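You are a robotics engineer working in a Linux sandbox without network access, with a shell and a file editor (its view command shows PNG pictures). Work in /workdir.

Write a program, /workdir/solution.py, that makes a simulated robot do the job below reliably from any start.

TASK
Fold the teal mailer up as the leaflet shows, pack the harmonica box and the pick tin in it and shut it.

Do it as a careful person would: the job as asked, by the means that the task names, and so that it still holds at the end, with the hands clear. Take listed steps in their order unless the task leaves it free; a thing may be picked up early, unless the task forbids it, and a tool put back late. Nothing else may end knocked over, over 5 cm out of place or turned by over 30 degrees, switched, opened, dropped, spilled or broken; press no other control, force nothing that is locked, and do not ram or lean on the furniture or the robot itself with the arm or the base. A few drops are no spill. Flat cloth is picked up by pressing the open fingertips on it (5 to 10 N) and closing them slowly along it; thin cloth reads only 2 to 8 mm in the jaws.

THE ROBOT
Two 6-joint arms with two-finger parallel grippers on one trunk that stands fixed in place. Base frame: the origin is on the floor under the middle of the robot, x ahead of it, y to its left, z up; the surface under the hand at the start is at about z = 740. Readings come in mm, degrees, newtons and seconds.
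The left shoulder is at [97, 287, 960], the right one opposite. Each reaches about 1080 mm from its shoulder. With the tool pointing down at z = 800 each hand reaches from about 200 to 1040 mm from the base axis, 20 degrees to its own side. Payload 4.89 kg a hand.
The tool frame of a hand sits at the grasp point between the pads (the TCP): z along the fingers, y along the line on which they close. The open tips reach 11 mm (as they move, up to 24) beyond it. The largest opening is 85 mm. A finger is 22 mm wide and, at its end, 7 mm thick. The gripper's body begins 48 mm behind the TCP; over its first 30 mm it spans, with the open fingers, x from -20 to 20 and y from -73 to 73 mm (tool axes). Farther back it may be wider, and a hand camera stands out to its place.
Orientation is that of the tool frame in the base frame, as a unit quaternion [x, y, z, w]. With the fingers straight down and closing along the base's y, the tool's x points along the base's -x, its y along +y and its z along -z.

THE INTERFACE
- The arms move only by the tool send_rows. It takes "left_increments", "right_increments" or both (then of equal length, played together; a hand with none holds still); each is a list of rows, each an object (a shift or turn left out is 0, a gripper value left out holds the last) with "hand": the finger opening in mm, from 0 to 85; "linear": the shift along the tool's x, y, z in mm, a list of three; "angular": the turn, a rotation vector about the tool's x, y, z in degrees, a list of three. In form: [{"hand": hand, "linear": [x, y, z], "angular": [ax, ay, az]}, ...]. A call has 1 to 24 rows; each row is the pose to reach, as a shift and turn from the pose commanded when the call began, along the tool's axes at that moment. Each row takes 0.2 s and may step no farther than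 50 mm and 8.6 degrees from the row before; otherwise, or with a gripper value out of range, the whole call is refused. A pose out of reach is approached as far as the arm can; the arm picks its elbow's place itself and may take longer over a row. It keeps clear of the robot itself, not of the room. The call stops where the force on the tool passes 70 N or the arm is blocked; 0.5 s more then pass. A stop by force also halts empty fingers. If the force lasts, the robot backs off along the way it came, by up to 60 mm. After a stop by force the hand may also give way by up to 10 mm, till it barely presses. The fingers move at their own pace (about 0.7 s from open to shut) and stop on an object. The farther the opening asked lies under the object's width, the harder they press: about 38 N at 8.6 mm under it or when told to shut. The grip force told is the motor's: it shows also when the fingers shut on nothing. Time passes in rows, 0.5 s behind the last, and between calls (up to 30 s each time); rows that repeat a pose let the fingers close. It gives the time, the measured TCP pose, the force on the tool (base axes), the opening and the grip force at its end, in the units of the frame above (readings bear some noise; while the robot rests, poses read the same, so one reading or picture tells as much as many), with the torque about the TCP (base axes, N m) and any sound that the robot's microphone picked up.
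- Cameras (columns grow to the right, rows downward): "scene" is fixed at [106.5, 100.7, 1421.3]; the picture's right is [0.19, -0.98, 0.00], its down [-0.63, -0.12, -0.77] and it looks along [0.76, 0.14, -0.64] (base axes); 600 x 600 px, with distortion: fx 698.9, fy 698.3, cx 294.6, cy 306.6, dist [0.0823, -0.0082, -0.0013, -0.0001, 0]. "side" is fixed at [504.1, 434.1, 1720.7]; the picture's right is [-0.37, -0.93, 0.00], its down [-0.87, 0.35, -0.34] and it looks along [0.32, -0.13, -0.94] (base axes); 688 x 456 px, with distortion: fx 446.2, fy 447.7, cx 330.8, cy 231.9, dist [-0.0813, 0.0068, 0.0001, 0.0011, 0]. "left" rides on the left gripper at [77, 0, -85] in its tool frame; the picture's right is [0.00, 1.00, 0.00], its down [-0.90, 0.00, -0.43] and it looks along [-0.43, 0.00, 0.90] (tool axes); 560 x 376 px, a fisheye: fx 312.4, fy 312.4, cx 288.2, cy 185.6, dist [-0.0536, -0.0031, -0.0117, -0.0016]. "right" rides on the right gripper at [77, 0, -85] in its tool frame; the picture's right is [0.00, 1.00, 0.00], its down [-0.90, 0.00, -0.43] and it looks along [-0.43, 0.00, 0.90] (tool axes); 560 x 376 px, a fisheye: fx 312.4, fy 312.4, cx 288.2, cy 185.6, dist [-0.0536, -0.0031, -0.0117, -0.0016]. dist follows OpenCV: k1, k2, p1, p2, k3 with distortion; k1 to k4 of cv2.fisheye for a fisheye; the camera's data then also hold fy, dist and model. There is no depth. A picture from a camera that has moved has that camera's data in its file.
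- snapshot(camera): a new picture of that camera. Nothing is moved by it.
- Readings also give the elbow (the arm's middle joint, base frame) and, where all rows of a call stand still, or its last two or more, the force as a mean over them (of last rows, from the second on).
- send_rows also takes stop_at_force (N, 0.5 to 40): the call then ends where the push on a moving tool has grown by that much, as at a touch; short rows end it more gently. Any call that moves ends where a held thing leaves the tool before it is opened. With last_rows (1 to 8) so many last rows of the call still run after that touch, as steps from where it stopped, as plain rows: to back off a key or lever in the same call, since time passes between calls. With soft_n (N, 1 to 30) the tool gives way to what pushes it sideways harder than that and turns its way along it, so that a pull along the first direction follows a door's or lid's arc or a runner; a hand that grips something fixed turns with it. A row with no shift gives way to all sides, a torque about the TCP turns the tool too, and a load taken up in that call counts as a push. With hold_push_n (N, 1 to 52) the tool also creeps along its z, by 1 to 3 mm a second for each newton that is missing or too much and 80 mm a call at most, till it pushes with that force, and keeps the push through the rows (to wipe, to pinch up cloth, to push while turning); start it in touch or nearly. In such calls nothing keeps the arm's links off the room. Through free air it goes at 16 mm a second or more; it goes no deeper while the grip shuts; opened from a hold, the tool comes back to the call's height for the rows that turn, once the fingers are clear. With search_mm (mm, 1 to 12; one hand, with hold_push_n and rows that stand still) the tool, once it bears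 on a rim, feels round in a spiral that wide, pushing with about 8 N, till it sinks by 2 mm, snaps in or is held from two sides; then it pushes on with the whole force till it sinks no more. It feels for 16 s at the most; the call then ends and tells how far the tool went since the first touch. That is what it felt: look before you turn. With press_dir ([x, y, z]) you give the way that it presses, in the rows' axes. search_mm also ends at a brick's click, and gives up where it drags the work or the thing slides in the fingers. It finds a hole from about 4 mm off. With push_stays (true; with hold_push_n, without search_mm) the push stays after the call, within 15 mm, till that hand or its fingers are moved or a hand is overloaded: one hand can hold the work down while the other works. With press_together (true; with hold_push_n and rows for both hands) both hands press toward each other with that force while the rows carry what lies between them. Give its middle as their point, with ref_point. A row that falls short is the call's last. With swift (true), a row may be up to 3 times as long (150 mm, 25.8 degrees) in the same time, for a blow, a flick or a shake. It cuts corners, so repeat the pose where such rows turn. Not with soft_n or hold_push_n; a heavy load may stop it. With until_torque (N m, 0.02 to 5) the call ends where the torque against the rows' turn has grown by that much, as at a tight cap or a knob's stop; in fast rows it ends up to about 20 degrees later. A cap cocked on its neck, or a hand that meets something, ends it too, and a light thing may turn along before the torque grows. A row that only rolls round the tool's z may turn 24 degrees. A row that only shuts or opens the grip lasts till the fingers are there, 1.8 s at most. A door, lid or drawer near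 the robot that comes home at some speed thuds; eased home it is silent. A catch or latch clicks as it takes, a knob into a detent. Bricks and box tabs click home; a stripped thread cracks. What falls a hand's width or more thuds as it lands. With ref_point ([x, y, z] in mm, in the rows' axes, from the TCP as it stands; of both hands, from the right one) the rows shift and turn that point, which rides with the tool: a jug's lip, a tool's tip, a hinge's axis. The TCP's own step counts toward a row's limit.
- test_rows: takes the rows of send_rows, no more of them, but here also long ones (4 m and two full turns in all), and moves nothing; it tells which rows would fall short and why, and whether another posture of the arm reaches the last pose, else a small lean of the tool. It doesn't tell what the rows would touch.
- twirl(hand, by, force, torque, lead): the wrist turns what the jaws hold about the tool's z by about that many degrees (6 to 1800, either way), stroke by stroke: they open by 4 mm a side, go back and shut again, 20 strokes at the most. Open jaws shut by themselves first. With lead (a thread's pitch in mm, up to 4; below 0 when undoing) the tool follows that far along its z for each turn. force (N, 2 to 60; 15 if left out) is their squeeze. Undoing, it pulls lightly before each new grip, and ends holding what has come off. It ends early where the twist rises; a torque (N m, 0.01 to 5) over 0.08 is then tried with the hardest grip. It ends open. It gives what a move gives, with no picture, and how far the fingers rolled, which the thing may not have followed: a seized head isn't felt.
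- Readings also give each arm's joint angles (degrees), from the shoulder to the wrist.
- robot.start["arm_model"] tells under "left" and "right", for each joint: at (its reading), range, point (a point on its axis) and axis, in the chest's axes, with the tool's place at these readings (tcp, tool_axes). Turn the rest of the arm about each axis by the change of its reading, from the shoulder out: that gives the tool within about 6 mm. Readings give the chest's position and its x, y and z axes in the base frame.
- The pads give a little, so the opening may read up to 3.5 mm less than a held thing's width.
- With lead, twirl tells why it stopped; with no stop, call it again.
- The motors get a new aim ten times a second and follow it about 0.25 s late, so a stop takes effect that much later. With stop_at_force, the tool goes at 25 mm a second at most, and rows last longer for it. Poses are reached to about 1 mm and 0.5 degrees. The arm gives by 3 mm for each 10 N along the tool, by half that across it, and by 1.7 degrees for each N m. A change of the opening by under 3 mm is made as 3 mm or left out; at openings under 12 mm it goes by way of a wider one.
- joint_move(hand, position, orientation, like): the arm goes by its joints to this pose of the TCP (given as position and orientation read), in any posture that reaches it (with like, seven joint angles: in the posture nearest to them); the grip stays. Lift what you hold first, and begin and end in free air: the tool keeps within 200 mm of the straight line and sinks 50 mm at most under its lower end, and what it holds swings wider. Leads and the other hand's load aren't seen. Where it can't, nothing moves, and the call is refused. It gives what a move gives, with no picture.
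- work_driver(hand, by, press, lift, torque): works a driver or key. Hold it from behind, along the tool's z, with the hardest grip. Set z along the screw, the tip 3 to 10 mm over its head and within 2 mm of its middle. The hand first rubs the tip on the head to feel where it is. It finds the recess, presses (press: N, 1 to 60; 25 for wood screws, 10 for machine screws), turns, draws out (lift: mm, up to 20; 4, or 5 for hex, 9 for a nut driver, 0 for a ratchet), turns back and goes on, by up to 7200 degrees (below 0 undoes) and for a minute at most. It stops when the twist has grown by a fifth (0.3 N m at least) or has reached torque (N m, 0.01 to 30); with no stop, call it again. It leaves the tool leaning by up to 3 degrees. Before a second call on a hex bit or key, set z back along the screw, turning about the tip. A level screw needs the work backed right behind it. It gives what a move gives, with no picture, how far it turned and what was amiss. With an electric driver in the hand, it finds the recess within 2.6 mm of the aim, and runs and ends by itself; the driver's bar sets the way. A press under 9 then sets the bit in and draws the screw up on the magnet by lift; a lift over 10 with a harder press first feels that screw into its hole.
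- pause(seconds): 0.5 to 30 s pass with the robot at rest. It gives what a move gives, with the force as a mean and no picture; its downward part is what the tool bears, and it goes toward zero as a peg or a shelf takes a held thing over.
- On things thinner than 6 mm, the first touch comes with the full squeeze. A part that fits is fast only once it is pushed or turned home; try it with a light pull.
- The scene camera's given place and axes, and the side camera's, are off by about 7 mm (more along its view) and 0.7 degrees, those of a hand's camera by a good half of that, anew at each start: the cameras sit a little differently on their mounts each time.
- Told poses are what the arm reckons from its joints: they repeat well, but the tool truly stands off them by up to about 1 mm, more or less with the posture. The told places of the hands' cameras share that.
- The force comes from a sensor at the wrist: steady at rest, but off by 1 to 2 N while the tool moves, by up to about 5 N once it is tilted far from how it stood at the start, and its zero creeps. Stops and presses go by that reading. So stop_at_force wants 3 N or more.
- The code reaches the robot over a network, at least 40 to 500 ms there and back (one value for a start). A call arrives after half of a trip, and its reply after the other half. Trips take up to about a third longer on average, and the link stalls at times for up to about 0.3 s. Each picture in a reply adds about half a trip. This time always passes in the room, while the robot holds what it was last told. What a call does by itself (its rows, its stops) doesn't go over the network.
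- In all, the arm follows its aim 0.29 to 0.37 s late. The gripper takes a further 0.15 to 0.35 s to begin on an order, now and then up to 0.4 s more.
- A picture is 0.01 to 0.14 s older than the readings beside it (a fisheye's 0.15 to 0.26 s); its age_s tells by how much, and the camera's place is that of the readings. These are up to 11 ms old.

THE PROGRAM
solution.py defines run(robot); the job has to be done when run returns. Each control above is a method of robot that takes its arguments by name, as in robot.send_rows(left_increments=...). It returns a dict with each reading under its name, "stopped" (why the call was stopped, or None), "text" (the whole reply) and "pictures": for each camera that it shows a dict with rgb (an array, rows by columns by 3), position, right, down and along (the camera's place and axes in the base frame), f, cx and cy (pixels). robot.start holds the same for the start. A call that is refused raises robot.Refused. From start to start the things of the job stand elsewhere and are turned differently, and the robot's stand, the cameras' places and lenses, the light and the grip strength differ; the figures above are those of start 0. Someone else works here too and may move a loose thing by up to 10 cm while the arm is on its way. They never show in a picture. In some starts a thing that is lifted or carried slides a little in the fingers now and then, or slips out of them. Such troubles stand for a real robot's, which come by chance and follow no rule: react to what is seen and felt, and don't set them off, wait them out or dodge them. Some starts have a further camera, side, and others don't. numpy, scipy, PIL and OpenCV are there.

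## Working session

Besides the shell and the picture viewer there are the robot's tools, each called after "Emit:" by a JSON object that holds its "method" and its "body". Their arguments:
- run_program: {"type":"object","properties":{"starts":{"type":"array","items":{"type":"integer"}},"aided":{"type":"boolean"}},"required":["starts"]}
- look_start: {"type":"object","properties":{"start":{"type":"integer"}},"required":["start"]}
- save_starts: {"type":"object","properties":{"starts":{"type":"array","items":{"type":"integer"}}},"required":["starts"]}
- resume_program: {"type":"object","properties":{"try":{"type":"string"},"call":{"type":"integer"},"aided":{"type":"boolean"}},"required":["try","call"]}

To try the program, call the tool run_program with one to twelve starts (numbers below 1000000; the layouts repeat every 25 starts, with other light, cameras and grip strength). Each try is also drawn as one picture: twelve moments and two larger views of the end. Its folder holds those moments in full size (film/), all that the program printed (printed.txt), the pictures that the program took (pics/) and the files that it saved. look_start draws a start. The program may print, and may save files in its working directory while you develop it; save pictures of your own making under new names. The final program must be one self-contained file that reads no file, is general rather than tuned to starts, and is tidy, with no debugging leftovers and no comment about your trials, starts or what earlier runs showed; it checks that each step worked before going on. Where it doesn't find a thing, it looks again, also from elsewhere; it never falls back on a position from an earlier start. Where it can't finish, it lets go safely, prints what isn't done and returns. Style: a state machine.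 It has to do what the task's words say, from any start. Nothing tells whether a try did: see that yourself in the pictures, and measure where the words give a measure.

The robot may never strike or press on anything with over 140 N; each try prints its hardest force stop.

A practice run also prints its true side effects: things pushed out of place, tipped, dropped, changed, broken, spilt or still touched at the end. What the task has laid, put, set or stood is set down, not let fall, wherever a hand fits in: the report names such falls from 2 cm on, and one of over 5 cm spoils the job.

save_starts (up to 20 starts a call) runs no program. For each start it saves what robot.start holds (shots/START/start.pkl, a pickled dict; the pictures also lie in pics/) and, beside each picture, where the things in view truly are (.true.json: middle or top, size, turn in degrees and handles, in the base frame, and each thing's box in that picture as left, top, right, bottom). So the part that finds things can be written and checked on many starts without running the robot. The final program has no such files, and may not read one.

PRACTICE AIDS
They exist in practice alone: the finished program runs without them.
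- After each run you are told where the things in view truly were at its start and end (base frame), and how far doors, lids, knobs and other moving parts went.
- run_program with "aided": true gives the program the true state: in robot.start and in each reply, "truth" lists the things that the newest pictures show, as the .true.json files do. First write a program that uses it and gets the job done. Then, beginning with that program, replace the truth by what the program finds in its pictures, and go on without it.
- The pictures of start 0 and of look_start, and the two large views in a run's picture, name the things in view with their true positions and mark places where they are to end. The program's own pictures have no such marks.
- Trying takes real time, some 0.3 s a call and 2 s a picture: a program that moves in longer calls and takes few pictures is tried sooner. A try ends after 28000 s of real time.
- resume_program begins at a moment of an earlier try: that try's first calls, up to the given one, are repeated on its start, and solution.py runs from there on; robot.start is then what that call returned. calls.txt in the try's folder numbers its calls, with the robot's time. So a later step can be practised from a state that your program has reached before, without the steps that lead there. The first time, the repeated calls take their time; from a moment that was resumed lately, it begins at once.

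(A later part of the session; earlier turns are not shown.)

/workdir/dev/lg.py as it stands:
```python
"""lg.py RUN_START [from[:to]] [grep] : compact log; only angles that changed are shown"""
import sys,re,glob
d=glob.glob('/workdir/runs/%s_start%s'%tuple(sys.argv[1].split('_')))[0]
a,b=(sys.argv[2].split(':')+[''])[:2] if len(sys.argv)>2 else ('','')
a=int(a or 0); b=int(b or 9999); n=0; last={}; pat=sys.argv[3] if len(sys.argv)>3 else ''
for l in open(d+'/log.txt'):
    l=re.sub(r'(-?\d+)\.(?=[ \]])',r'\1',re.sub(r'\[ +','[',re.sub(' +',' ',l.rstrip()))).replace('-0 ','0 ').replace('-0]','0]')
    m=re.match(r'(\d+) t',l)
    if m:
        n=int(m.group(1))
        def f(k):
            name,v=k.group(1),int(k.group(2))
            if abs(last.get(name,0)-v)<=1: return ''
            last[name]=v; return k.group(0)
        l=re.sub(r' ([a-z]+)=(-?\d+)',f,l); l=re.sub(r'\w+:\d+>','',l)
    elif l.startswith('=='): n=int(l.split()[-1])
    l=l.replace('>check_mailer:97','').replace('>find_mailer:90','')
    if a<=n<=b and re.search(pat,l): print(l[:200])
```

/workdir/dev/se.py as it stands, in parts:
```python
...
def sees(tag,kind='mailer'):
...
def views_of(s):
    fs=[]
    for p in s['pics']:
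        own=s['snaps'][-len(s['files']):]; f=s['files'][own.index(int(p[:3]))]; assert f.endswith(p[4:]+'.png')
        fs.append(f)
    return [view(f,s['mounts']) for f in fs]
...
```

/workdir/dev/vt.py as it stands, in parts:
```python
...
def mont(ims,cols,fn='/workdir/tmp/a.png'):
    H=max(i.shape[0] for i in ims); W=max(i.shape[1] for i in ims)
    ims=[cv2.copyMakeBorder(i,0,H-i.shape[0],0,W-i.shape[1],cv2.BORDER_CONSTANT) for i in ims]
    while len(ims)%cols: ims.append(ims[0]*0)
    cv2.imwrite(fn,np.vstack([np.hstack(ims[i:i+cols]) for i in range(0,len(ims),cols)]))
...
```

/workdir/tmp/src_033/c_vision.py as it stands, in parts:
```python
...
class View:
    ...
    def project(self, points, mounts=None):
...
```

```bash
cd /workdir && cat src/e_poses.py && cat src/b_things.py
```

```text
# ---------------------------------------------------------------- hand poses, in the mailer's frame

WING_ROLL = ((116, -10), (117, -2), (115, 10), (109, 23), (98, 32), (86, 37), (75, 38), (64, 36),
             (54, 30), (47, 23))
WING_RELEASE = ((20, [(47, 91, 17)] * 2), (44, [(52, 95, 38)] * 4 + [(78, 99, 38), (140, 125, 38)]))
LID_PRESS = ((68, 10), (73, 3), (79, 0), (85, 0), (90, 0))
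OVER_FLAP = ((90, 75, 38), (81.5, 75, 30), (75.5, 70, 18), (73.5, 66, 6))
OVER_CURL = ((90, 60, 38), (85, 62.5, 30), (78, 62, 15))
TOP_CREASE = ((73, 58, -3), *[(73, 46, -5)] * 6, (74, 62, 0), (76, 67.5, 0))
CURL_ENTRY = ((150, 76, 50), (115, 70, 50), (85, 70, 48), (63, 70, 42), (58, 65, 30))
INNER_ROLL = ((59, 64, 8), (58, 57, 8), (56, 49, 6), (54, 40, 3), (52, 30, 0), (51.5, 19, 0))
SIDE_SWEEP = ((12, 116, 50), (20, 115, 50), (30, 113, 50), (40, 112, 50), (50, 110, 50), (60, 106, 50),
              (70, 100, 45), (80, 92, 40), (91, 84, 36))
LID_LEAN = -25.0


def leaning_in(side, lean):
    """Tool axes of a hand that reaches in from its side, with its camera to the front."""
    co, si = cos_sin(lean)
    return tool_axes((-side * si, 0, -co), -Y)


def front_pinch(side):
    """A pinch on the front wall, in the wall's own frame. It leaves room for the other hand."""
    x, lean = (32, 27) if side > 0 else (38, 30)
    co, si = cos_sin(lean)
    return tips_at(vec(side * x, -80, CARD / 2), tool_axes((-side * si, co, 0), X), CARD)


def back_anchor(height):
    """A fingertip that pins the flat back wall down, clear of the floor as that swings up."""
    return touching(vec(45, 76, CARD + height), tool_axes((-0.75, -0.7, -1), -Z), -Z)


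def ear_push(side, wall, wall_angle, angle):
    """A fingertip behind the wall's ear when that is folded by the angle."""
    slant = max(0.0, 90 - wall_angle)
    up = np.interp(slant, (0, 50), (27, 38)) + HALF_WIDTH
    out = np.interp(angle, (60, 85, 125, 150), (30, 24, 24, 28))
    ear = crease(wall, wall_angle) @ crease(f"{SIDE_NAME[side]} {wall} ear", angle)
    point = apply(ear, (side * (EAR_X + out), up if wall == "back" else -up, 0))
    swerve = rotation(Z * side * angle * (0.06 if wall == "front" else -0.06))
    return touching(point, swerve @ rotation(-X * slant / 5) @ leaning_in(side, 58 - slant / 4), ear[:3, 2])


def ear_view(side):
    """From here the camera sees an ear that sticks out against the table, beside the side flap."""
    return tips_at(vec(side * 170, 40, 105), tool_axes((-side * 0.58, -0.32, -0.75), -Y))


def side_scoop(side, x, z):
    return touching(vec(side * x, -15, z), leaning_in(side, 50), -Z)


def side_push(side, angle, out, lean, bend=0.0):
    """A fingertip under the side flap, with its outer wall at the angle and the rest bent on."""
    flap = crease(SIDE_NAME[side] + " outer", angle) @ crease(SIDE_NAME[side] + " top", bend)
    return touching(apply(flap, (side * (HALF_LENGTH + out), -15, 0)), leaning_in(side, lean), flap[:3, 2])


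def inner_finger(side, x, z, width, lean=0.0):
    """The hand astride a side wall, with the pad of its inner finger at x and z.

    On the left, which is folded last, it also leans forward to clear the raised lid.
    """
    tilt, lift = (14, 2.5) if side < 0 else (0, 0)
    axes = rotation(X * tilt) @ leaning_in(side, lean)
    return tips_at(vec(side * x, -3, z + lift), axes, width, (0, side * width / 2))


def wall_top_press(side, x, z):
    return touching(vec(side * x, -8, z), tool_axes((-0.2 * side, 0.25, -1), -Y), -Z)


def lid_push(angle, x=45.0):
    """The right fingertip behind the tuck flap, with the back wall and the lid at the angle."""
    back = crease("back", angle)
    return touching(apply(back, (x, 218, -1)), tool_axes((-0.76, -0.5, -0.42), -Y), back[:3, 2])


def lid_frame(lid):
    return crease("back", 90) @ crease("lid", lid)


def tuck_pinch(lid, tuck):
    return lid_frame(lid) @ crease("tuck", tuck) @ tips_at(vec(-30, 232, CARD / 2), tool_axes(-Y, -X), CARD)


def wing_hand(side, x, z, ahead, width, lean=60.0):
    """The hand astride the lid's side edge, with its front pad so far ahead of the lid."""
    co, si = cos_sin(lean)
    axes = tool_axes((-side * si, 0, -co), vec(side, 0, -1))
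    return (about(vec(0, HALF_WIDTH, 62.4), X, LID_LEAN)
            @ tips_at(vec(side * x, HALF_WIDTH - ahead + width / 2, z), axes, width))


def packing_hand(hand, width, x, y, z, tilt):
    """The hand with an item that lies along the mailer, tilted forward to clear the lid."""
    return tips_at(vec(x, y, z), rotation(X * tilt) @ pointing_down(90 if hand == "right" else 0), width)


def box_anchor(z):
    """Both right fingertips on top of the right wall."""
    return tips_at(vec(87, 0, z), tool_axes((-0.34, 0, -0.94), X), 56)


def lid_span(lid, width, tilt):
    """One finger behind the lid and the other ahead of the tuck flap."""
    co, si = cos_sin(tilt)
    span = vec(0, -co, -si)
    point = apply(lid_frame(lid), (0, LID_Y + 60, 0)) + span * width / 2
    return tips_at(point, tool_axes(np.cross(X, span), -X), width)


def lid_view():
    """The left camera looks along the shut lid from low down, where a gap shows best."""
    return tips_at(vec(-130, -10, 135), tool_axes((0.57, 0, -0.82), -X), 85)


def span_for(lid, tuck):
    """The width and tilt at which the fingers hold the tuck flap at this angle."""
    span = (apply(lid_frame(lid) @ crease("tuck", tuck), (0, TUCK_Y + 33, 0))
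            - apply(lid_frame(lid), (0, LID_Y + 60, 0)))
    return float(np.linalg.norm(span)), math.degrees(math.atan2(-span[2], -span[1]))


# ---------------------------------------------------------------- the things
# The mailer's frame sits under the middle of its floor: y runs toward the lid and x to the
# right. A side is +1 (right) or -1 (left). A fold's angle is 0 where the card is flat.

CARD = 3.0
HALF_LENGTH, HALF_WIDTH = 83.1, 45.5
EAR_X, WING_X, LID_Y, TUCK_Y = 80.0, 71.4, 106.4, 194.0
SIDE_NAME = {1: "right", -1: "left"}


def rectangle(x0, x1, y0, y1):
    return [(x0, y0), (x1, y0), (x1, y1), (x0, y1)]


def mailer_panels():
    """Each panel's parent, a point on its crease, the crease's axis and its flat outline."""
    tuck = [(66.8, TUCK_Y), (66.8, 231), (60.5, 244), (48, 249.3)]
    ear = [(EAR_X, 48), (116, 48), (120.6, 54), (120.6, 88.7), (97, 102.7), (EAR_X, 104.4)]
    wing = [(WING_X, 108.7), (87, 113.7), (97, 118.5), (109, 129), (118, 140),
            (123, 149), (123, 169.2), (WING_X, 187.7)]
    panels = {
        "floor": (None, None, None, rectangle(-HALF_LENGTH, HALF_LENGTH, -HALF_WIDTH, HALF_WIDTH)),
        "front": ("floor", (0, -HALF_WIDTH), -X, rectangle(-EAR_X, EAR_X, -105.5, -HALF_WIDTH)),
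        "back": ("floor", (0, HALF_WIDTH), X, rectangle(-EAR_X, EAR_X, HALF_WIDTH, LID_Y)),
        "lid": ("back", (0, LID_Y), X, rectangle(-WING_X, WING_X, LID_Y, TUCK_Y)),
        "tuck": ("lid", (0, TUCK_Y), X, tuck + [(-x, y) for x, y in tuck[::-1]]),
    }
    for side, name in SIDE_NAME.items():
        for part, parent, outline in (
                ("front ear", "front", [(x, -y) for x, y in ear]),
                ("back ear", "back", ear),
                ("wing", "lid", wing),
                ("outer", "floor", rectangle(HALF_LENGTH, 144.3, -46.5, 46.5)),
                ("top", name + " outer", rectangle(144.3, 151.1, -42.5, 42.5)),
                ("inner", name + " top", [(151.1, -42.5), (209.7, -39.5), (209.7, 39.5), (151.1, 42.5)])):
            outline = [(side * x, y) for x, y in outline]
            panels[f"{name} {part}"] = (parent, (outline[0][0], 0), -side * Y, outline)
    return panels


PANELS = mailer_panels()
# A side flap has three creases. Once rolled over, it is either locked or springs back curled.
FLAP = {side: (name + " outer", name + " top", name + " inner") for side, name in SIDE_NAME.items()}
LOCKED = (90.0, 84.0, 96.0)
ROLLED_SHAPES = [LOCKED] + [(outer, 54, inner) for outer in (50, 70) for inner in (15, 38, 62)]
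# The lid and its tuck flap: sprung open, or with the flap part or all of the way in.
LID_SHAPES = [(lid, 60) for lid in range(-20, 60, 10)] + [(lid, 88) for lid in range(56, 92, 5)]


def crease(panel, angle):
    """The motion of a panel against its parent when it is folded by the angle."""
    _, point, axis, _ = PANELS[panel]
    return about(vec(*point, CARD / 2), axis, angle)


def ring(outline, z, spacing):
    """Points along a closed outline, and the same points moved a little along it."""
    points, ahead = [], []
    for a, b in zip(outline, outline[1:] + outline[:1]):
        a, b = vec(*a, z), vec(*b, z)
        count = max(1, round(np.linalg.norm(b - a) / spacing))
        points += [a + (b - a) * (k + 0.5) / count for k in range(count)]
        ahead += [point + unit(b - a) for point in points[-count:]]
    return np.array([points, ahead])


class Thing:
    """A coloured thing on the table, with what is believed of its place in `state`."""

    def __init__(self, name, colour):
        self.name, self.colour = name, colour
        self.state = {"x": 0.0, "y": 0.0, "yaw": 0.0}

    def pose(self, state=None):
        state = state or self.state
        return planar(state["x"], state["y"], state["yaw"], TABLE_Z + state.get("z", 0.0))

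    def put(self, pose):
        self.state.update(x=pose[0, 3], y=pose[1, 3], yaw=yaw_of(pose))


class Mailer(Thing):
    """The card as a tree of panels; the state also holds the angle of each fold.

    The floor's angle tells how far the mailer has tipped over onto its back wall.
    """

    period = 360

    def __init__(self):
        super().__init__("mailer", "teal")
        self.state.update(dict.fromkeys(PANELS, 0.0))
        self.faces = {(panel, z): (np.array([(x, y, z) for x, y in data[3]]), ring(data[3], z, 5))
                      for panel, data in PANELS.items() for z in (0.0, CARD)}

    def frames(self, state):
        frames = {"floor": self.pose(state) @ crease("back", -state["floor"])}
        for panel, (parent, *_) in PANELS.items():
            if parent:
                frames[panel] = frames[parent] @ crease(panel, state[panel])
        return frames

    def parts(self, frames, eye):
        """The faces turned to the eye: each one's frame name, corners and outline points."""
        for panel, pose in frames.items():
            upper = (eye - pose[:3, 3]) @ pose[:3, 2] > CARD / 2
            yield (panel, *self.faces[panel, CARD if upper else 0.0])


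class Item(Thing):
    """A small block. Of one with dull sides, only the top counts as coloured."""

    period = 180

    def __init__(self, name, colour, size, corner, bright_sides):
        super().__init__(name, colour)
        self.length, self.width, self.height = size
        x, y = self.length / 2, self.width / 2
        half = [(x, corner - y), (x, y - corner), (x - corner, y), (corner - x, y)]
        outline = half + [(-a, -b) for a, b in half]
        levels = (0.0, self.height) if bright_sides else (self.height,)
        self.corners = np.array([(a, b, z) for a, b in outline for z in levels])
        self.outline = np.concatenate([ring(outline, z, 3) for z in levels], axis=1)

    def frames(self, state):
        return {"body": self.pose(state)}

    def parts(self, frames, eye):
        yield "body", self.corners, self.outline
```

```bash
cd /workdir && for s in 0 6 8 15 17 23 29 35; do echo "-- 030_$s"; python3 dev/lg.py 030_$s 0:260 | sed -n '/== press_tab side 1/,/== change_hands/p' | cut -c1-170 | grep -v hold_at; done
```

```text
-- 030_0
== press_tab side 1 call 71
72 t135 press_tab:411 box[0 1 2] y0 t0 L[2 0 7] R[0 0 1] w3.3/0.0
73 t137 press_tab:413 box[0 0 2] y0 t0 L[2 0 7] R[0 0 0] w3.3/0.0 rt=82 ri=98 click
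74 t139 press_tab:416 box[0 0 2] y0 t0 L[2 0 7] R[0 -1 1] w3.3/0.0
 see press_tab:417>check_mailer:102 True 0.98 err[1.7 0.5] y0.2 moved 1.6 ro=88/90 rt=84/82 ri=96/98 0.2s
== raise_back side 1 call 77
82 t149 raise_back:441 box[0 -1 2] y0 t0 L[1 0 7] R[-1 0 5] w3.0/0.0
83 t154 raise_back:442 box[1 0 2] y0 t0 L[1 0 6] R[-1 0 6] w3.0/0.0 b=87 l=8
 see raise_back:445>check_mailer:102 True 0.98 err[1.7 1.2] y-0.1 moved 1.8 b=87/87 l=7/8 t=2/0 0.3s
== change_hands side 1 call 86
-- 030_6
== press_tab side 1 call 83
84 t155 press_tab:411 box[0 1 2] y0 t0 L[-1 1 6] R[0 -1 0] w3.1/0.0
85 t158 press_tab:413 box[1 0 2] y0 t0 L[1 2 5] R[0 0 0] w3.1/0.0 rt=82 ri=98 click
86 t160 press_tab:416 box[1 0 2] y0 t0 L[1 1 5] R[0 0 0] w3.1/0.0
 see press_tab:417>check_mailer:102 True 0.99 err[0.7 -1.9] y0.1 moved 1.8 ro=88/90 rt=84/82 ri=96/98 0.2s
== raise_back side 1 call 89
94 t169 raise_back:441 box[0 0 2] y0 t0 L[-2 1 4] R[0 0 0] w2.7/0.0
95 t175 raise_back:442 box[0 0 2] y0 t0 L[-3 0 3] R[0 0 0] w2.7/0.0 b=87 l=8
96 t176 raise_back:442 box[0 0 2] y0 t0 L[-1 0 4] R[-1 0 0] w2.7/0.0
 see raise_back:445>check_mailer:102 True 0.98 err[1.3 -0.1] y0.2 moved 1.4 b=88/87 l=6/8 t=2/0 0.4s
== change_hands side 1 call 99
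-- 030_8
== press_tab side 1 call 85
86 t150 press_tab:411 box[0 0 2] y0 t0 L[2 0 6] R[1 0 -1] w3.3/0.0
87 t152 press_tab:413 box[1 0 2] y0 t0 L[3 0 6] R[1 0 -1] w3.3/0.0 rt=82 ri=97 click
88 t154 press_tab:416 box[0 0 2] y0 t0 L[0 0 5] R[-1 -1 -1] w2.7/0.0
 see press_tab:417>check_mailer:102 True 1.00 err[0.1 1.4] y0.6 moved 1.7 ro=88/90 rt=84/82 ri=96/97 0.3s
== raise_back side 1 call 91
96 t163 raise_back:441 box[0 0 2] y0 t0 L[1 -1 4] R[0 0 -2] w2.7/0.0
97 t169 raise_back:442 box[0 0 2] y0 t0 L[1 1 3] R[0 0 -1] w2.7/0.0 b=87 l=8
98 t171 raise_back:442 box[0 0 2] y0 t0 L[2 1 4] R[0 1 -2] w2.7/0.0
 see raise_back:445>check_mailer:102 True 0.99 err[1 0.7] y0.1 moved 1.3 b=88/87 l=6/8 t=2/0 0.3s
== change_hands side 1 call 101
-- 030_15
== press_tab side 1 call 73
74 t150 press_tab:411 box[0 1 2] y0 t0 L[2 0 0] R[0 -1 1] w3.1/0.0
75 t152 press_tab:413 box[0 1 2] y0 t0 L[2 0 0] R[-1 -1 0] w3.1/0.0 rt=82 ri=98 click
76 t155 press_tab:416 box[0 1 2] y0 t0 L[2 -1 0] R[-1 -1 0] w2.8/0.0
 see press_tab:417>check_mailer:102 True 1.00 err[-0.3 0.5] y0.2 moved 0.3 ro=88/90 rt=84/82 ri=96/98 0.3s
== raise_back side 1 call 79
84 t166 raise_back:441 box[-1 1 2] y0 t0 L[2 1 4] R[1 -3 1] w2.8/0.0
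85 t173 raise_back:442 box[-1 1 2] y0 t0 L[3 1 3] R[0 -3 2] w2.8/0.0 b=87 l=8
86 t175 raise_back:442 box[-1 1 2] y0 t0 L[2 0 4] R[0 -3 2] w2.8/0.0
 see raise_back:445>check_mailer:102 True 0.99 err[-0.9 0.3] y0.1 moved 0.5 b=88/87 l=7/8 t=1/0 0.4s
== change_hands side 1 call 89
-- 030_17
== press_tab side 1 call 90
91 t164 press_tab:411 box[0 1 2] y0 t0 L[0 0 1] R[-1 -2 0] w3.2/0.0 rt=42
92 t166 press_tab:413 box[0 1 2] y0 t0 L[-2 0 1] R[-1 -1 -1] w2.9/0.0 ro=50 ri=67
93 t168 press_tab:413 box[0 1 2] y0 t0 L[-2 0 1] R[-1 -2 -1] w2.9/0.0
94 t170 press_tab:413 box[0 1 2] y0 t0 L[-1 -1 0] R[-1 -2 0] w3.2/0.0 rt=40
95 t172 press_tab:416 box[0 1 2] y0 t0 L[-1 0 1] R[-1 -1 -1] w3.2/0.0 ri=63
 see press_tab:417>check_mailer:102 True 0.99 err[-3.7 -0.1] y-0.4 moved 3.7 ro=54/50 rt=56/40 ri=64/63 0.3s
!! SETBACK the tab has not caught
99 t175 let_go:196 box[0 1 2] y0 t0 L[-1 0 1] R[-1 -2 0] w3.2/0.0
== review_side side 1 call 99
100 t178 review_side:429 box[0 1 2] y0 t0 L[0 1 0] R[-2 -3 -1] w3.2/0.0
 see review_side:430>check_mailer:102 True 0.99 err[-1.4 -0.1] y-0.5 moved 1.9 ro=55/50 ro=55/50 rt=55/40 ri=63/63 0.3s
== raise_side side 1 call 103
104 t184 raise_side:367 box[0 1 2] y0 t0 L[-2 0 1] R[-1 -3 -1] w3.2/0.0 rbe=87 ro=88
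 see raise_side:379>check_mailer:102 True 0.98 err[2.4 -0.5] y-0.5 moved 3.4 ro=82/87 0.2s
== roll_side side 1 call 107
108 t189 roll_side:390 box[-1 2 2] y0 t0 L[-2 0 1] R[0 0 0] w2.9/0.0 rbe=63 ro=59 rt=56 ri=56
109 t191 roll_side:394 box[0 1 2] y0 t0 L[-1 0 0] R[-2 -3 -1] w3.2/0.0 ro=52 rt=51
110 t193 roll_side:395 box[0 1 2] y0 t0 L[-1 0 0] R[-3 -3 -1] w3.2/33.9
111 t196 roll_side:396 box[0 1 2] y0 t0 L[-2 1 0] R[0 0 1] w3.2/33.9 rbe=87 ro=88 rt=67 ri=85
112 t198 roll_side:398 box[0 1 2] y0 t0 L[0 0 1] R[-1 0 0] w3.2/17.9 rbe=89 rt=70 ri=99
113 t200 roll_side:399 box[1 1 2] y0 t1 L[0 1 0] R[-2 0 0] w3.2/10.4 ro=90 ri=109 stopped in row 2 (right hand): the held thing left the tool;
114 t201 roll_side:399 box[1 1 2] y0 t1 L[0 0 0] R[-1 0 0] w2.9/10.4
115 t203 roll_side:400 box[1 1 2] y0 t1 L[-2 0 0] R[0 0 0] w2.9/9.1
116 t204 roll_side:403 box[0 1 2] y0 t0 L[-2 1 -3] R[2 -3 11] w3.2/9.1
117 t206 roll_side:404 box[1 1 2] y0 t1 L[-1 0 1] R[0 0 0] w3.2/19.5 rt=74 ri=105
118 t207 roll_side:405 box[1 1 2] y0 t1 L[-1 0 0] R[0 0 0] w3.2/19.5
== press_tab side 1 call 118
119 t209 press_tab:411 box[1 1 2] y0 t1 L[-1 0 1] R[-1 -2 -1] w3.2/0.0
120 t211 press_tab:413 box[1 1 2] y0 t1 L[-1 0 0] R[-2 -2 -1] w3.2/0.0 rt=81 ri=98 click
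121 t213 press_tab:416 box[1 1 2] y0 t1 L[-1 0 0] R[-1 -1 -1] w2.9/0.0
 see press_tab:417>check_mailer:102 True 0.99 err[0.9 0.1] y-0.1 moved 1.3 ro=86/90 rt=84/81 ri=96/98 0.2s
== raise_back side 1 call 124
129 t223 raise_back:441 box[-1 -1 2] y0 t0 L[1 -1 4] R[1 -5 -2] w2.9/0.0
130 t228 raise_back:442 box[-1 0 2] y0 t0 L[0 -3 8] R[0 -5 -2] w2.9/0.0 b=87 l=7
131 t230 raise_back:442 box[-1 0 2] y0 t0 L[0 -2 7] R[1 -5 -2] w2.9/0.0
 see raise_back:445>check_mailer:102 True 0.98 err[0.4 1.2] y0.2 moved 2.4 b=88/87 l=6/7 t=2/0 0.3s
== change_hands side 1 call 134
-- 030_23
== press_tab side 1 call 77
78 t137 press_tab:411 box[0 1 2] y0 t0 L[-1 -2 6] R[1 0 -1] w3.2/0.0
79 t139 press_tab:413 box[0 1 2] y0 t0 L[0 -1 5] R[0 0 -2] w3.2/0.0 rt=82 ri=98 click
80 t141 press_tab:416 box[0 1 2] y0 t0 L[1 0 6] R[0 0 -1] w2.8/0.0
 see press_tab:417>check_mailer:102 True 0.99 err[0.5 -0.5] y0.1 moved 1.4 ro=88/90 rt=84/82 ri=96/98 0.3s
== raise_back side 1 call 83
88 t149 raise_back:441 box[0 -1 2] y0 t0 L[2 -1 7] R[2 -1 -5] w2.8/0.0
89 t154 raise_back:442 box[-1 -1 2] y0 t0 L[2 0 7] R[2 0 -5] w2.8/0.0 b=87 l=8
 see raise_back:445>check_mailer:102 True 0.99 err[0.5 0.5] y0.0 moved 1.6 b=89/87 l=4/8 t=4/0 0.2s
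== change_hands side 1 call 92
-- 030_29
== press_tab side 1 call 78
79 t136 press_tab:411 box[0 1 2] y0 t0 L[-1 1 2] R[0 0 0] w3.2/0.0 rt=80
80 t138 press_tab:413 box[0 1 2] y0 t0 L[0 1 2] R[0 1 -1] w3.2/0.0 rt=82 ri=97 click
81 t140 press_tab:416 box[0 1 2] y0 t0 L[-1 0 2] R[0 1 0] w2.9/0.0
 see press_tab:417>check_mailer:102 True 0.99 err[1.3 0.2] y0.2 moved 1.4 ro=88/90 rt=84/82 ri=96/97 0.3s
== raise_back side 1 call 84
89 t149 raise_back:441 box[0 -1 2] y0 t0 L[-1 1 1] R[0 0 -1] w2.9/0.0
90 t154 raise_back:442 box[1 0 2] y0 t0 L[-1 0 1] R[0 0 -1] w2.9/0.0 b=87 l=8
 see raise_back:445>check_mailer:102 True 0.99 err[3.7 0.1] y-0.2 moved 3.1 b=88/87 l=7/8 t=2/0 0.3s
== change_hands side 1 call 93
-- 030_35
== press_tab side 1 call 71
72 t127 press_tab:411 box[3 1 2] y0 t0 L[-2 -1 5] R[0 0 0] w3.1/0.0
73 t129 press_tab:413 box[3 1 1] y0 t0 L[0 -1 6] R[0 0 -1] w3.1/0.0 rt=84 ri=96 click
74 t131 press_tab:416 box[3 1 2] y0 t0 L[-1 -1 5] R[0 0 -1] w2.8/0.0
 see press_tab:417>check_mailer:102 True 0.99 err[1.5 -0.9] y-0.7 moved 2.4 ro=84/90 rt=59/84 ri=63/96 0.2s
== raise_back side 1 call 77
82 t139 raise_back:441 box[2 0 2] y0 t0 L[1 -1 5] R[3 -3 -3] w2.8/0.0
83 t145 raise_back:442 box[2 0 2] y0 t1 L[1 -2 5] R[2 -3 -3] w2.8/0.0 f=91 b=77 l=8
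84 t146 raise_back:442 box[2 0 2] y0 t0 L[1 -2 6] R[3 -3 -3] w2.8/0.0
 see raise_back:445>check_mailer:102 True 0.99 err[-1.1 -0.7] y-0.1 moved 3.2 b=79/77 l=7/8 t=1/0 0.3s
!! SETBACK the back wall does not stay up
88 t149 let_go:196 box[2 0 2] y0 t0 L[1 -2 6] R[3 -3 -4] w2.8/0.0
== raise_back side 1 call 88
89 t151 raise_back:441 box[2 0 2] y0 t0 L[1 -1 5] R[4 -3 -3] w2.8/0.0
90 t156 raise_back:442 box[2 0 2] y0 t0 L[0 -2 5] R[2 -3 -3] w2.8/0.0 b=88
 see raise_back:445>check_mailer:102 True 0.99 err[-1.3 -1.5] y-0.4 moved 3.6 b=89/88 l=8/8 t=-0/1 0.4s
== change_hands side 1 call 93
```

```bash
cd /workdir && python3 dev/lg.py 033_134 0:200 | cut -c1-200 | grep -v "^[0-9]* t" | head -30; echo; python3 dev/lg.py 033_124 0:200 | cut -c1-200 | grep -v "^[0-9]* t" | head -50; echo; python3 dev/lg.py 033_127 0:45 | cut -c1-200 | head -50
```

```text
== survey side 1 call 0
== park_tin side 1 call 9
 see pick tin False ['0.00', '0.00'] err[576 96 8] y-5.0 t0
 see pick tin False ['0.00', '0.00'] err[576 96 8] y-5.0 t0
 see pick tin False ['0.00', '0.00'] err[576 96 8] y-5.0 t0
!! SETBACK the pick tin is not found
== park_tin side 1 call 21
 see pick tin False ['0.00', '0.00'] err[576 96 8] y-5.0 t0
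 see pick tin False ['0.00', '0.00'] err[576 96 8] y-5.0 t0
 see pick tin False ['0.00', '0.00'] err[576 96 8] y-5.0 t0
!! SETBACK the pick tin is not found
== park_tin side 1 call 33
 see pick tin False ['0.00', '0.00'] err[576 96 8] y-5.0 t0
 see pick tin False ['0.00', '0.00'] err[576 96 8] y-5.0 t0
 see pick tin False ['0.00', '0.00'] err[576 96 8] y-5.0 t0
!! SETBACK the pick tin is not found
== park_tin side 1 call 45
 see pick tin False ['0.00', '0.00'] err[576 96 8] y-5.0 t0
 see pick tin False ['0.00', '0.00'] err[576 96 8] y-5.0 t0
 see pick tin False ['0.00', '0.00'] err[576 96 8] y-5.0 t0
!! SETBACK the pick tin is not found

== survey side 1 call 0
== park_tin side 1 call 9
 see pick tin True ['0.82', '0.50'] err[-1.8 0.5 8 ] y-1.8 t0
 see pick tin False ['0.85'] err[-1.8 0.5 8 ] y-1.8 t0
 see pick tin True ['0.85', '0.99'] err[0.1 1.9 8 ] y-0.8 t0
 see pick tin False ['0.91'] err[0.1 1.9 8 ] y-0.8 t0
 see pick tin True ['0.88', '0.80'] err[-0.4 2.8 8 ] y-2.6 t0
 see pick tin False ['0.82'] err[-0.4 2.8 8 ] y-2.6 t0
 see pick tin True ['0.87', '0.80'] err[-0.5 2.5 8 ] y-2.6 t0
 see pick tin False ['0.88'] err[-0.5 2.5 8 ] y-2.6 t0
 see pick tin True ['0.87', '0.84'] err[-0.4 2.5 8 ] y-2.5 t0
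 see pick tin False ['0.63'] err[-0.4 2.5 8 ] y-2.5 t0
 see pick tin True ['0.86', '0.92'] err[-0.3 2.3 8 ] y-1.9 t0
!! SETBACK the pick tin does not stay in place
== park_tin side 1 call 35
 see pick tin True ['0.86', '0.67'] err[-0.7 2 8 ] y-2.3 t0
 see pick tin False ['0.87'] err[-0.7 2 8 ] y-2.3 t0
 see pick tin True ['0.85', '0.55'] err[-0.7 0.6 8 ] y0.8 t0
 see pick tin True ['0.94'] err[0.2 1 8 ] y1.1 t0
 see pick tin False ['0.69'] err[0.4 -0.5 8 ] y0.0 t0
!! SETBACK the pick tin is not where it was set down
== park_tin side 1 call 54
 see pick tin True ['0.84', '0.81'] err[-1.9 -1 8 ] y1.0 t0
 see pick tin False ['0.79'] err[-1.9 -1 8 ] y1.0 t0
 see pick tin True ['0.81', '0.83'] err[-1.1 -1.5 8 ] y0.9 t0
 see pick tin True ['0.92'] err[-1.3 -1.6 8 ] y0.4 t0
 see pick tin False ['0.80'] err[-1.8 -0.3 8 ] y0.0 t0
!! SETBACK the pick tin is not where it was set down
== park_tin side 1 call 73
 see pick tin True ['0.82', '0.91'] err[-1.7 -0.8 8 ] y1.3 t0
 see pick tin True ['0.96'] err[-1.3 -1.6 8 ] y0.8 t0
 see pick tin False ['0.70'] err[-1.8 -0.3 8 ] y0.0 t0
!! SETBACK the pick tin is not where it was set down

== survey side 1 call 0
4 t4 survey:282 box[-3 0 1] y0 t0 L[0 0 0] R[0 0 0] w85.1/85.1
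7 t9 survey:282 box[-3 0 1] y0 t0 L[0 0 0] R[0 0 -1] w85.1/85.1
== park_tin side 1 call 9
 see pick tin True ['0.93', '0.98'] err[-0.3 0.6 8 ] y0.5 t0
12 t16 approach:221 box[-1 0 1] y0 t0 L[0 0 0] R[0 1 0] w85.1/85.1
 see pick tin True ['0.99'] err[0.8 0.3 8 ] y0.3 t0
14 t18 pick:239 box[-1 0 1] y0 t0 L[0 0 0] R[0 0 0] w85.1/65.2
15 t21 pick:240 box[-1 0 1] y0 t0 L[0 0 0] R[0 0 0] w85.1/65.2
16 t22 pick:242 box[-1 0 1] y0 t0 L[0 1 0] R[0 0 0] w85.1/34.4
!! SETBACK the right hand's grip reads 34.4 mm
17 t23 let_go:206 box[-1 0 1] y0 t0 L[0 0 0] R[0 0 0] w85.1/34.4
18 t25 let_go:206 box[-1 0 1] y0 t0 L[0 0 0] R[0 0 0] w85.1/54.3
19 t26 let_go:213 box[-1 0 1] y0 t0 L[0 0 0] R[0 0 0] w85.1/54.3
20 t29 let_go:213 box[-1 0 1] y0 t0 L[0 0 0] R[1 0 0] w85.1/54.3
== park_tin side 1 call 20
 see pick tin True ['0.93', '0.98'] err[0.6 0.6 8 ] y0.4 t0
23 t32 approach:221 box[-1 0 1] y0 t0 L[0 0 0] R[0 0 0] w85.1/85.1
 see pick tin True ['0.99'] err[0.9 0.2 8 ] y0.3 t0
25 t34 pick:239 box[-1 0 1] y0 t0 L[0 0 0] R[0 0 0] w85.1/65.2
26 t37 pick:240 box[-1 0 1] y0 t0 L[0 0 0] R[0 0 0] w85.1/65.2
27 t40 pick:242 box[-1 0 1] y0 t0 L[0 0 0] R[0 0 0] w85.1/38.8
28 t42 park_tin:298 box[-1 0 1] y0 t0 L[0 0 0] R[0 0 1] w85.1/38.8
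29 t44 park_tin:299 box[-1 0 1] y0 t0 L[0 0 0] R[0 0 0] w85.1/59.3
30 t46 park_tin:302 box[-1 0 1] y0 t0 L[0 0 0] R[0 0 0] w85.1/59.3
 see pick tin True ['0.99'] err[1.9 -0.8 8 ] y-0.4 t0
== lay_at_edge side 1 call 31
32 t50 hover:81 box[-1 0 1] y0 t0 L[0 1 0] R[0 0 0] w85.1/85.1
 see lay_at_edge:310>find_mailer:109 True 0.99 err[-1.3 -0.5] y0.1 moved 0.0 0.1s
36 t55 drag:248 box[-1 -1 1] y0 t0 L[0 0 0] R[0 0 0] w0.0/85.1
37 t60 drag:256 box[191 -113 2] y6 t0 L[0 0 0] R[0 0 0] w0.0/85.1
38 t63 hover:81 box[-14 5 2] y6 t0 L[0 0 0] R[0 1 0] w85.1/85.1
 see lay_at_edge:310>find_mailer:109 True 1.00 err[-1.8 -0.3] y0.1 moved 13.2 0.1s
42 t68 drag:248 box[-2 0 2] y0 t0 L[0 1 1] R[0 1 0] w0.0/0.0
43 t72 drag:256 box[5 -4 2] y-10 t0 L[0 0 0] R[0 1 0] w0.0/0.0
44 t75 hover:81 box[-5 2 2] y1 t0 L[0 1 0] R[0 0 0] w85.1/85.1
 see lay_at_edge:310>find_mailer:109 True 1.00 err[-1.3 -1.4] y0.4 moved 4.8 0.2s
```

```bash
cd /workdir && cat src/c_vision.py; cat tmp/s2.py; sed -n 1,60p dev/se.py
```

```text
# ---------------------------------------------------------------- vision

CAMERAS = ("scene", "left", "right")
MOUNT_SPREAD = {"scene": (10, 1.0), "left": (5, 0.5), "right": (5, 0.5)}
PLACE_SPREAD = {"x": 10.0, "y": 10.0, "yaw": 5.0}
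ITEM_HUES = {"yellow": (6, 30), "red": (-55, -14)}


def sample(image, pixels):
    """Bilinear samples of an image at a table of pixel places; 0 outside it."""
    pixels = pixels.astype(np.float32)
    return cv2.remap(image, pixels[..., 0], pixels[..., 1], cv2.INTER_LINEAR)


class View:
    """A picture with its lens, and its colours sorted against the colour of the wood."""

    def __init__(self, camera, picture, mounts):
        self.camera, self.lens, self.mounts = camera, picture, mounts
        self.told = frame(np.column_stack([picture[k] for k in ("right", "down", "along")]),
                          picture["position"])
        self.rgb = cv2.GaussianBlur(np.asarray(picture["rgb"], np.float32), (0, 0), 0.7) + 1
        hue, saturation, value = cv2.split(cv2.cvtColor(self.rgb / 256, cv2.COLOR_RGB2HSV))
        red, green, blue = cv2.split(self.rgb)
        warm = (hue > 15) & (hue < 50) & (saturation > 0.15) & (value > 0.1)
        warm = warm if warm.any() else value > 0
        tint = wrap(hue - np.median(hue[warm]))
        lit = (saturation > 0.14) & (value > 0.25 * np.median(value[warm]))
        self.masks = {colour: lit & (tint > low) & (tint < high)
                      for colour, (low, high) in ITEM_HUES.items()}
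        self.masks["teal"] = (hue > 135) & (hue < 190) & (saturation > 0.25) & (value > 0.05)
        self.wood = (lit & (tint > -14) & (tint < 6) & (saturation > 0.5 * np.median(saturation[warm]))
                     & (value > 0.35 * np.median(value[warm])))
        # These measures are 0 on wood, lit or shaded, and rise with the colour's share of a pixel.
        ratio = np.median((green - blue)[warm]) / max(np.median((red - green)[warm]), 1.0)
        yellow = green - blue - ratio * (red - green)
        self.measures = {"teal": green - np.median((green / red)[warm]) * red,
                         "yellow": yellow, "red": -yellow}

    def pose(self, mounts=None):
        error = [(mounts or self.mounts)[self.camera, k] for k in range(6)]
        return self.told @ frame(rotation(error[3:]), error[:3])

    def project(self, points, mounts=None):
        x, y, z = np.moveaxis(apply(inverse(self.pose(mounts)), points), -1, 0)
        lens, k = self.lens, self.lens.get("dist", np.zeros(5))
        if lens.get("model") == "fisheye":
            radius = np.hypot(x, y) + 1e-9
            off_axis = np.arctan2(radius, z)
            seen, t = off_axis < 1.05, np.minimum(off_axis, 1.2)
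            scale = t * (1 + t**2 * (k[0] + t**2 * (k[1] + t**2 * (k[2] + t**2 * k[3])))) / radius
            u, v = x * scale, y * scale
        else:
            a, b = np.clip(x / np.maximum(z, 1), -1, 1), np.clip(y / np.maximum(z, 1), -1, 1)
            r2 = a * a + b * b
            seen, scale = r2 < 1, 1 + r2 * (k[0] + r2 * (k[1] + r2 * k[4]))
            u = a * scale + 2 * k[2] * a * b + k[3] * (r2 + 2 * a * a)
            v = b * scale + 2 * k[3] * a * b + k[2] * (r2 + 2 * b * b)
        push = np.where(seen, 1.0, 1.5)
        return np.stack([lens["f"] * u * push + lens["cx"],
                         lens.get("fy", lens["f"]) * v * push + lens["cy"]], -1)

    def hide(self, points):
        """Take nothing for wood within the outline of these points."""
        outline = cv2.convexHull(np.int32(self.project(points)))
        self.wood &= cv2.fillConvexPoly(np.zeros(self.wood.shape, np.uint8), outline, 1) == 0

    def ground(self, colour):
        """What shows where a thing of this colour is not, as opposed to what may hide it."""
        return self.wood if colour == "teal" else self.wood | self.masks["teal"]

    def evidence(self, colour):
        return self.masks[colour].astype(np.float32) - self.ground(colour)

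    def silhouette(self, thing, state):
        mask, frames = np.zeros(self.wood.shape, np.uint8), thing.frames(state)
        for name, corners, outline in thing.parts(frames, self.pose()[:3, 3]):
            pixels = self.project(apply(frames[name], np.vstack([corners, outline[0]])))
            cv2.fillConvexPoly(mask, cv2.convexHull(np.int32(pixels * 8)), 1, shift=3)
        return mask

    def tally(self, thing, state):
        """Pixels that bear the state out, and pixels that speak against it."""
        inside = self.silhouette(thing, state)
        own = self.masks[thing.colour]
        near = cv2.dilate(inside, np.ones((25, 25), np.uint8)) > cv2.dilate(inside, None)
        core = cv2.erode(inside, None) > 0
        return vec((own & core).sum(), (self.ground(thing.colour) & core).sum() + (own & near).sum())

    def edges(self, thing, state, reach):
        """Points on the thing's silhouette, with the colour edge found across each of them."""
        frames, covered = thing.frames(state), self.silhouette(thing, state).astype(np.float32)
        own, ground = np.float32(self.masks[thing.colour]), np.float32(self.ground(thing.colour))
        offsets = np.arange(-reach - 4, reach + 4.1, 0.5)
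        for name, _, outline in thing.parts(frames, self.pose()[:3, 3]):
            pixels, ahead = self.project(apply(frames[name], outline))
            normals = (ahead - pixels)[:, ::-1] * (1, -1)
            normals /= np.linalg.norm(normals, axis=1, keepdims=True) + 1e-9
            normals *= np.sign(((pixels - pixels.mean(0)) * normals).sum(1))[:, None]
            lines = pixels[:, None] + offsets[:, None] * normals[:, None]
            free = sample(covered, lines[:, len(offsets) // 2 + 3:][:, :7]).max(1) < 0.5
            level = sample(self.measures[thing.colour], lines)
            fall = level[:, 6:-10] - level[:, 10:-6]
            fall *= (sample(own, lines)[:, 2:-14] > 0.5) & (sample(ground, lines)[:, 16:] > 0.5)
            best = fall.argmax(1)
            good = free & (fall.max(1) > 0.2 * np.abs(level).max(1)) & (fall.max(1) > 2)
            weight = np.where(np.abs(np.arange(fall.shape[1]) - best[:, None]) <= 3,
                              np.maximum(fall - 0.5 * fall.max(1, keepdims=True), 0), 0)[good]
            if good.any():
                found = weight @ offsets[8:-8] / weight.sum(1)
                yield name, outline[0][good], pixels[good] + found[:, None] * normals[good], normals[good]


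def agreement(thing, views, state=None):
    """The share of the telling pixels that bear the state out."""
    pro, contra = sum(view.tally(thing, state or thing.state) for view in views)
    return pro / (pro + contra + 30)


def refine(thing, views, spread, reaches=(9, 5, 3), mounts=()):
    """Fit the state's entries named in spread, and the named cameras' mounts, to the edges.

    Returns the number of edge points that fit and the uncertainty left in each entry.
    """
    spread = dict(spread)
    spread.update({(camera, k): MOUNT_SPREAD[camera][k // 3] for camera in mounts for k in range(6)})
    known = {**views[0].mounts, **thing.state}
    keys, sigma = list(spread), vec(*spread.values())
    prior = vec(*[known[key] for key in keys])
    centre = np.where([key in views[0].mounts for key in keys], -prior / sigma, 0)
    change = np.zeros(len(keys))

    def values(change):
        return {**known, **dict(zip(keys, prior + change * sigma))}

    def misses(change):
        state = values(change)
        frames = thing.frames(state)
        return np.concatenate([((view.project(np.vstack([apply(frames[name], points)
                                                         for name, points, *_ in parts]), state)
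                                 - targets) * normals).sum(1) for view, parts, targets, normals in matches])

    for reach in reaches:
        matches = []
        for view in views:
            parts = list(view.edges(thing, thing.state, reach))
            if parts:
                matches.append((view, parts, *(np.vstack([part[k] for part in parts]) for k in (2, 3))))
        if not matches:
            return 0, spread
        miss = misses(change)
        slope = np.column_stack([(misses(change + 0.01 * row) - miss) / 0.01 for row in np.eye(len(keys))])
        step = np.zeros(len(keys))
        for width in np.geomspace(reach, reach / 4, 5):
            weight = 0.3 / (1 + ((miss + slope @ step) / width) ** 2) ** 2
            normal = slope.T @ (weight[:, None] * slope) + np.eye(len(keys))
            step = -np.linalg.solve(normal, slope.T @ (weight * miss) + change - centre)
        change = change + step
        for key, value in zip(keys, prior + change * sigma):
            (views[0].mounts if key in views[0].mounts else thing.state)[key] = value
    doubt = np.sqrt(np.diag(np.linalg.inv(normal))) * sigma
    return int((np.abs(miss + slope @ step) < 1.5).sum()), dict(zip(keys, doubt))


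def scan(thing, views, folds, choices):
    """Set the folds to the choice of angles that the pictures favour; in doubt they stay."""
    def merit(choice):
        pro, contra = sum(view.tally(thing, {**thing.state, **choice}) for view in views)
        return pro - contra

    choices = [dict(zip(folds, np.array(choice, float, ndmin=1))) for choice in choices]
    merits = [merit(choice) for choice in choices]
    if max(merits) > merit({}) + 40:
        thing.state.update(choices[int(np.argmax(merits))])


def search(thing, views, area, yaws, height, cell):
    """Move the thing to where its silhouette best covers its colour.

    area is a pose on the table with the half sizes of the patch in which its origin may lie.
    """
    centre, *half = area
    margin = int((270 if isinstance(thing, Mailer) else 90) / cell)
    xs, ys = (np.arange(-int(h / cell) - margin, int(h / cell) + margin + 1) * cell for h in half)
    grid = np.stack(np.broadcast_arrays(xs[None], ys[:, None], height), -1)
    maps = [sample(view.evidence(thing.colour), view.project(apply(centre, grid))) for view in views]
    origin, best = apply(inverse(centre), thing.pose()[:3, 3]), (-np.inf,)
    for yaw in yaws:
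        frames, score = thing.frames({**thing.state, "yaw": yaw}), 0
        for view, evidence in zip(views, maps):
            eye = apply(inverse(centre), view.pose()[:3, 3])
            stamp = np.zeros((2 * margin + 1,) * 2, np.float32)
            for name, corners, _ in thing.parts(frames, view.pose()[:3, 3]):
                rays = apply(inverse(centre) @ frames[name], corners) - eye
                cast = eye + rays * (height - eye[2]) / np.minimum(rays[:, 2:], -1) - origin
                cv2.fillConvexPoly(stamp, cv2.convexHull(np.int32(cast[:, :2] / cell + margin + 0.5)), 1)
            score = score + cv2.matchTemplate(evidence, stamp, cv2.TM_CCORR)
        _, top, _, (column, row) = cv2.minMaxLoc(score)
        best = max(best, (top, yaw, xs[column + margin], ys[row + margin]))
    x, y, _ = apply(centre, (*best[2:], 0))
    thing.state.update(x=x, y=y, yaw=best[1])


def find_table_edge(views):
    """The near edge is the step in brightness that all views put on one line of the table's plane.

    Returns a frame on that edge, with y into the table, and how far it stands out from other lines.
    """
    along, across = np.arange(-1100.0, -300.0, 4), np.arange(0.0, 400.0)
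    grid = np.stack(np.broadcast_arrays(along[None] + 700, across[:, None], 0), -1)
    poses = [planar(0, 0, TABLE_YAW, TABLE_Z) @ planar(-700, 0, turn) for turn in range(-4, 5)]
    scores = np.zeros((len(poses), len(across) - 10))
    for view in views:
        light = np.log(view.rgb[..., 1])
        for pose, score in zip(poses, scores):
            pixels = view.project(apply(pose, grid))
            level, wood = sample(light, pixels), sample(view.wood.astype(np.float32), pixels)
            teal = sample(view.masks["teal"].astype(np.float32), pixels)
            usable = (wood[10:] > 0.9) & (level[:-10] > 0) & (teal[:-10] + teal[5:-5] == 0)
            step = np.clip(level[7:-3] - level[3:-7], -0.25, 0.25) * usable
            strength = np.abs(step.reshape(len(step), -1, 10).sum(2)).sum(1) / (usable.sum(1) + 20)
            score += np.log(strength + 0.02) / len(views)
    turn, row = np.unravel_index(scores.argmax(), scores.shape)
    rivals = scores[turn][np.abs(np.arange(scores.shape[1]) - row) > 25]
    return poses[turn] @ shift(700, across[row + 5], 0), scores.max() - rivals.max()


exec(open('/workdir/dev/se.py').read())
ims=[]
for a in sys.argv[1:]:
    tag,c=a.split(':')
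    s=[s for s in sees(tag) if int(s['pics'][0][:3])==int(c)][0]
    V=views_of(s); j=Stub({'floor':0,**s['after']})
    for v in V:
        im=over(v,j.mailer,1); p=v.project(apply(j.box,(0,30,40)))
        if v.camera=='scene':
            x,y=np.clip(p,(150,100),(450,500)).astype(int); im=cv2.resize(im[y-100:y+100,x-150:x+150],(560,376))
        ims.append(im)
mont(ims,3)
"""offline replay of see_mailer: se.py RUN_START[,..] [v] [call]"""
import sys,glob,json,time,pickle
sys.path.insert(0,'/workdir/dev')
exec(''.join(open(f).read() for f in sorted(glob.glob('/workdir/src/*.py'))))
exec(open('/workdir/dev/vt.py').read().split('\n',2)[2])
_TN = {'front': 'front wall', 'back': 'back wall', 'lid': 'lid', 'tuck': 'tuck flap'}
for _s in ('left', 'right'):
    _TN.update({_s + ' front ear': _s + ' front ear', _s + ' back ear': _s + ' back ear', _s + ' wing': _s + ' lid wing',_s + ' outer': _s + ' outer wall', _s + ' top': _s + ' wall top', _s + ' inner': _s + ' inner wall'})
def ab(k): return ''.join(w[0] for w in k.split()) if ' ' in k else k[0:2] if k=='floor' else k[0]
def sees(tag,kind='mailer'):
    d='/workdir/runs/%s_start%s'%tuple(tag.split('_')); f=open(d+'/sees.pkl','rb'); out=[]
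    files=sorted(glob.glob(d+'/pics/*.png')); files=[x for x in files if '/000_' not in x]
    calls=[l.split() for l in open(d+'/calls.txt')]; snaps=[int(c[0]) for c in calls if 'snapshot' in ' '.join(c)]
    while True:
        try: pics,name,before,folds,after,mounts,truth,where=pickle.load(f)
        except EOFError: break
        if (name=='mailer')!=(kind=='mailer'): continue
        out.append(dict(dir=d,pics=pics,name=name,before={'floor':0.,**before} if name=='mailer' else before,folds=folds,after=after,mounts=mounts,truth=truth,where=where,files=files,snaps=snaps))
    return out
def views_of(s):
    fs=[]
    for p in s['pics']:
        own=s['snaps'][-len(s['files']):]; f=s['files'][own.index(int(p[:3]))]; assert f.endswith(p[4:]+'.png')
        fs.append(f)
    return [view(f,s['mounts']) for f in fs]
class Stub(Job):
    def __init__(s,st): s.mailer=Mailer(); s.mailer.state=dict(st); s.holder=None; s.loose={}
def tv(s,k):
    if k=='floor': return s['truth']['teal mailer']['tilt']
    return round(s['truth'].get('teal mailer '+_TN[k],{}).get('now',-999))
def error(j,s):
    m=s['truth']['teal mailer']; F=j.mailer.frames(j.folds)['floor']
    return np.r_[apply(inverse(F),m['centre'])[:2],wrap(m['yaw']-j.folds['yaw'])]
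```

```bash
cd /workdir && cat > tmp/s3.py <<'E'
exec(open('/workdir/dev/se.py').read())
ims=[]
for a in sys.argv[1:]:
    tag,c=a.split(':')
    s=[s for s in sees(tag,'item') if int(s['pics'][0][:3])>=int(c)][0]
    V=views_of(s); t=s['truth'][s['name']]; col='yellow' if 'tin' in s['name'] else 'red'
    for v in V:
        p=v.project(np.array(t['centre'],float)); h,w=v.wood.shape
        r=60 if v.camera=='scene' else 90
        x,y=np.clip(p,(r,r),(w-r,h-r)).astype(int)
        rgb=np.uint8(np.clip(v.rgb,0,255)); m=np.zeros_like(rgb); m[v.wood]=(90,60,30); m[v.masks['teal']]=(0,150,150); m[v.masks[col]]=(255,255,0)
        for im in (rgb,m): ims.append(cv2.resize(im[y-r:y+r,x-r:x+r],(300,300),interpolation=cv2.INTER_NEAREST))
        hs=cv2.cvtColor(v.rgb/256,cv2.COLOR_RGB2HSV); q=v.project(np.array(t['centre'],float)+(0,0,8)).astype(int)
        print(a,v.camera,'tin hsv',np.median(hs[q[1]-4:q[1]+5,q[0]-4:q[0]+5].reshape(-1,3),0).round(2),'rgb',v.rgb[q[1],q[0]].round(),'wood',np.median(hs[v.wood],0).round(2),np.median(v.rgb[v.wood],0).round())
mont(ims,4)
E
python3 tmp/s3.py 033_134:10 033_134:13 033_124:10 033_124:13 033_124:50; grep -n "def mont" -A8 dev/vt.py
```

```text
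033_134:10 scene tin hsv [38.3  0.2  0.3] rgb [75. 69. 57.] wood [35.9  0.3  0.5] [131. 111.  76.]
033_134:10 right tin hsv [147.6   0.    1. ] rgb [249. 253. 252.] wood [37.7  0.4  0.8] [201. 168. 115.]
033_134:13 scene tin hsv [37.5  0.2  0.3] rgb [75. 70. 57.] wood [35.8  0.3  0.5] [135. 113.  77.]
033_134:13 right tin hsv [49.3  0.5  0.9] rgb [237. 218. 131.] wood [38.3  0.4  0.8] [209. 178. 123.]
033_124:10 scene tin hsv [49.2  0.7  0.8] rgb [219. 194.  78.] wood [34.8  0.5  0.6] [164. 130.  85.]
033_124:10 right tin hsv [57.8  0.4  1. ] rgb [256. 253. 149.] wood [35.1  0.5  0.9] [227. 182. 115.]
033_124:13 right tin hsv [59.6  0.1  1. ] rgb [255. 255. 231.] wood [36.4  0.4  1. ] [254. 215. 157.]
033_124:50 right tin hsv [59.5  0.1  1. ] rgb [256. 256. 229.] wood [35.5  0.4  1. ] [248. 206. 144.]
23:def mont(ims,cols,fn='/workdir/tmp/a.png'):
24-    H=max(i.shape[0] for i in ims); W=max(i.shape[1] for i in ims)
25-    ims=[cv2.copyMakeBorder(i,0,H-i.shape[0],0,W-i.shape[1],cv2.BORDER_CONSTANT) for i in ims]
26-    while len(ims)%cols: ims.append(ims[0]*0)
27-    cv2.imwrite(fn,np.vstack([np.hstack(ims[i:i+cols]) for i in range(0,len(ims),cols)]))
28-AREA=(planar(740*.707+330*.707,740*.707-330*.707,-135,TABLE_Z),560,220)
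29-def err(th,t): return vec(th.state['x']-t['centre'][0],th.state['y']-t['centre'][1],wrap(th.state['yaw']-t['yaw'],th.period))
```

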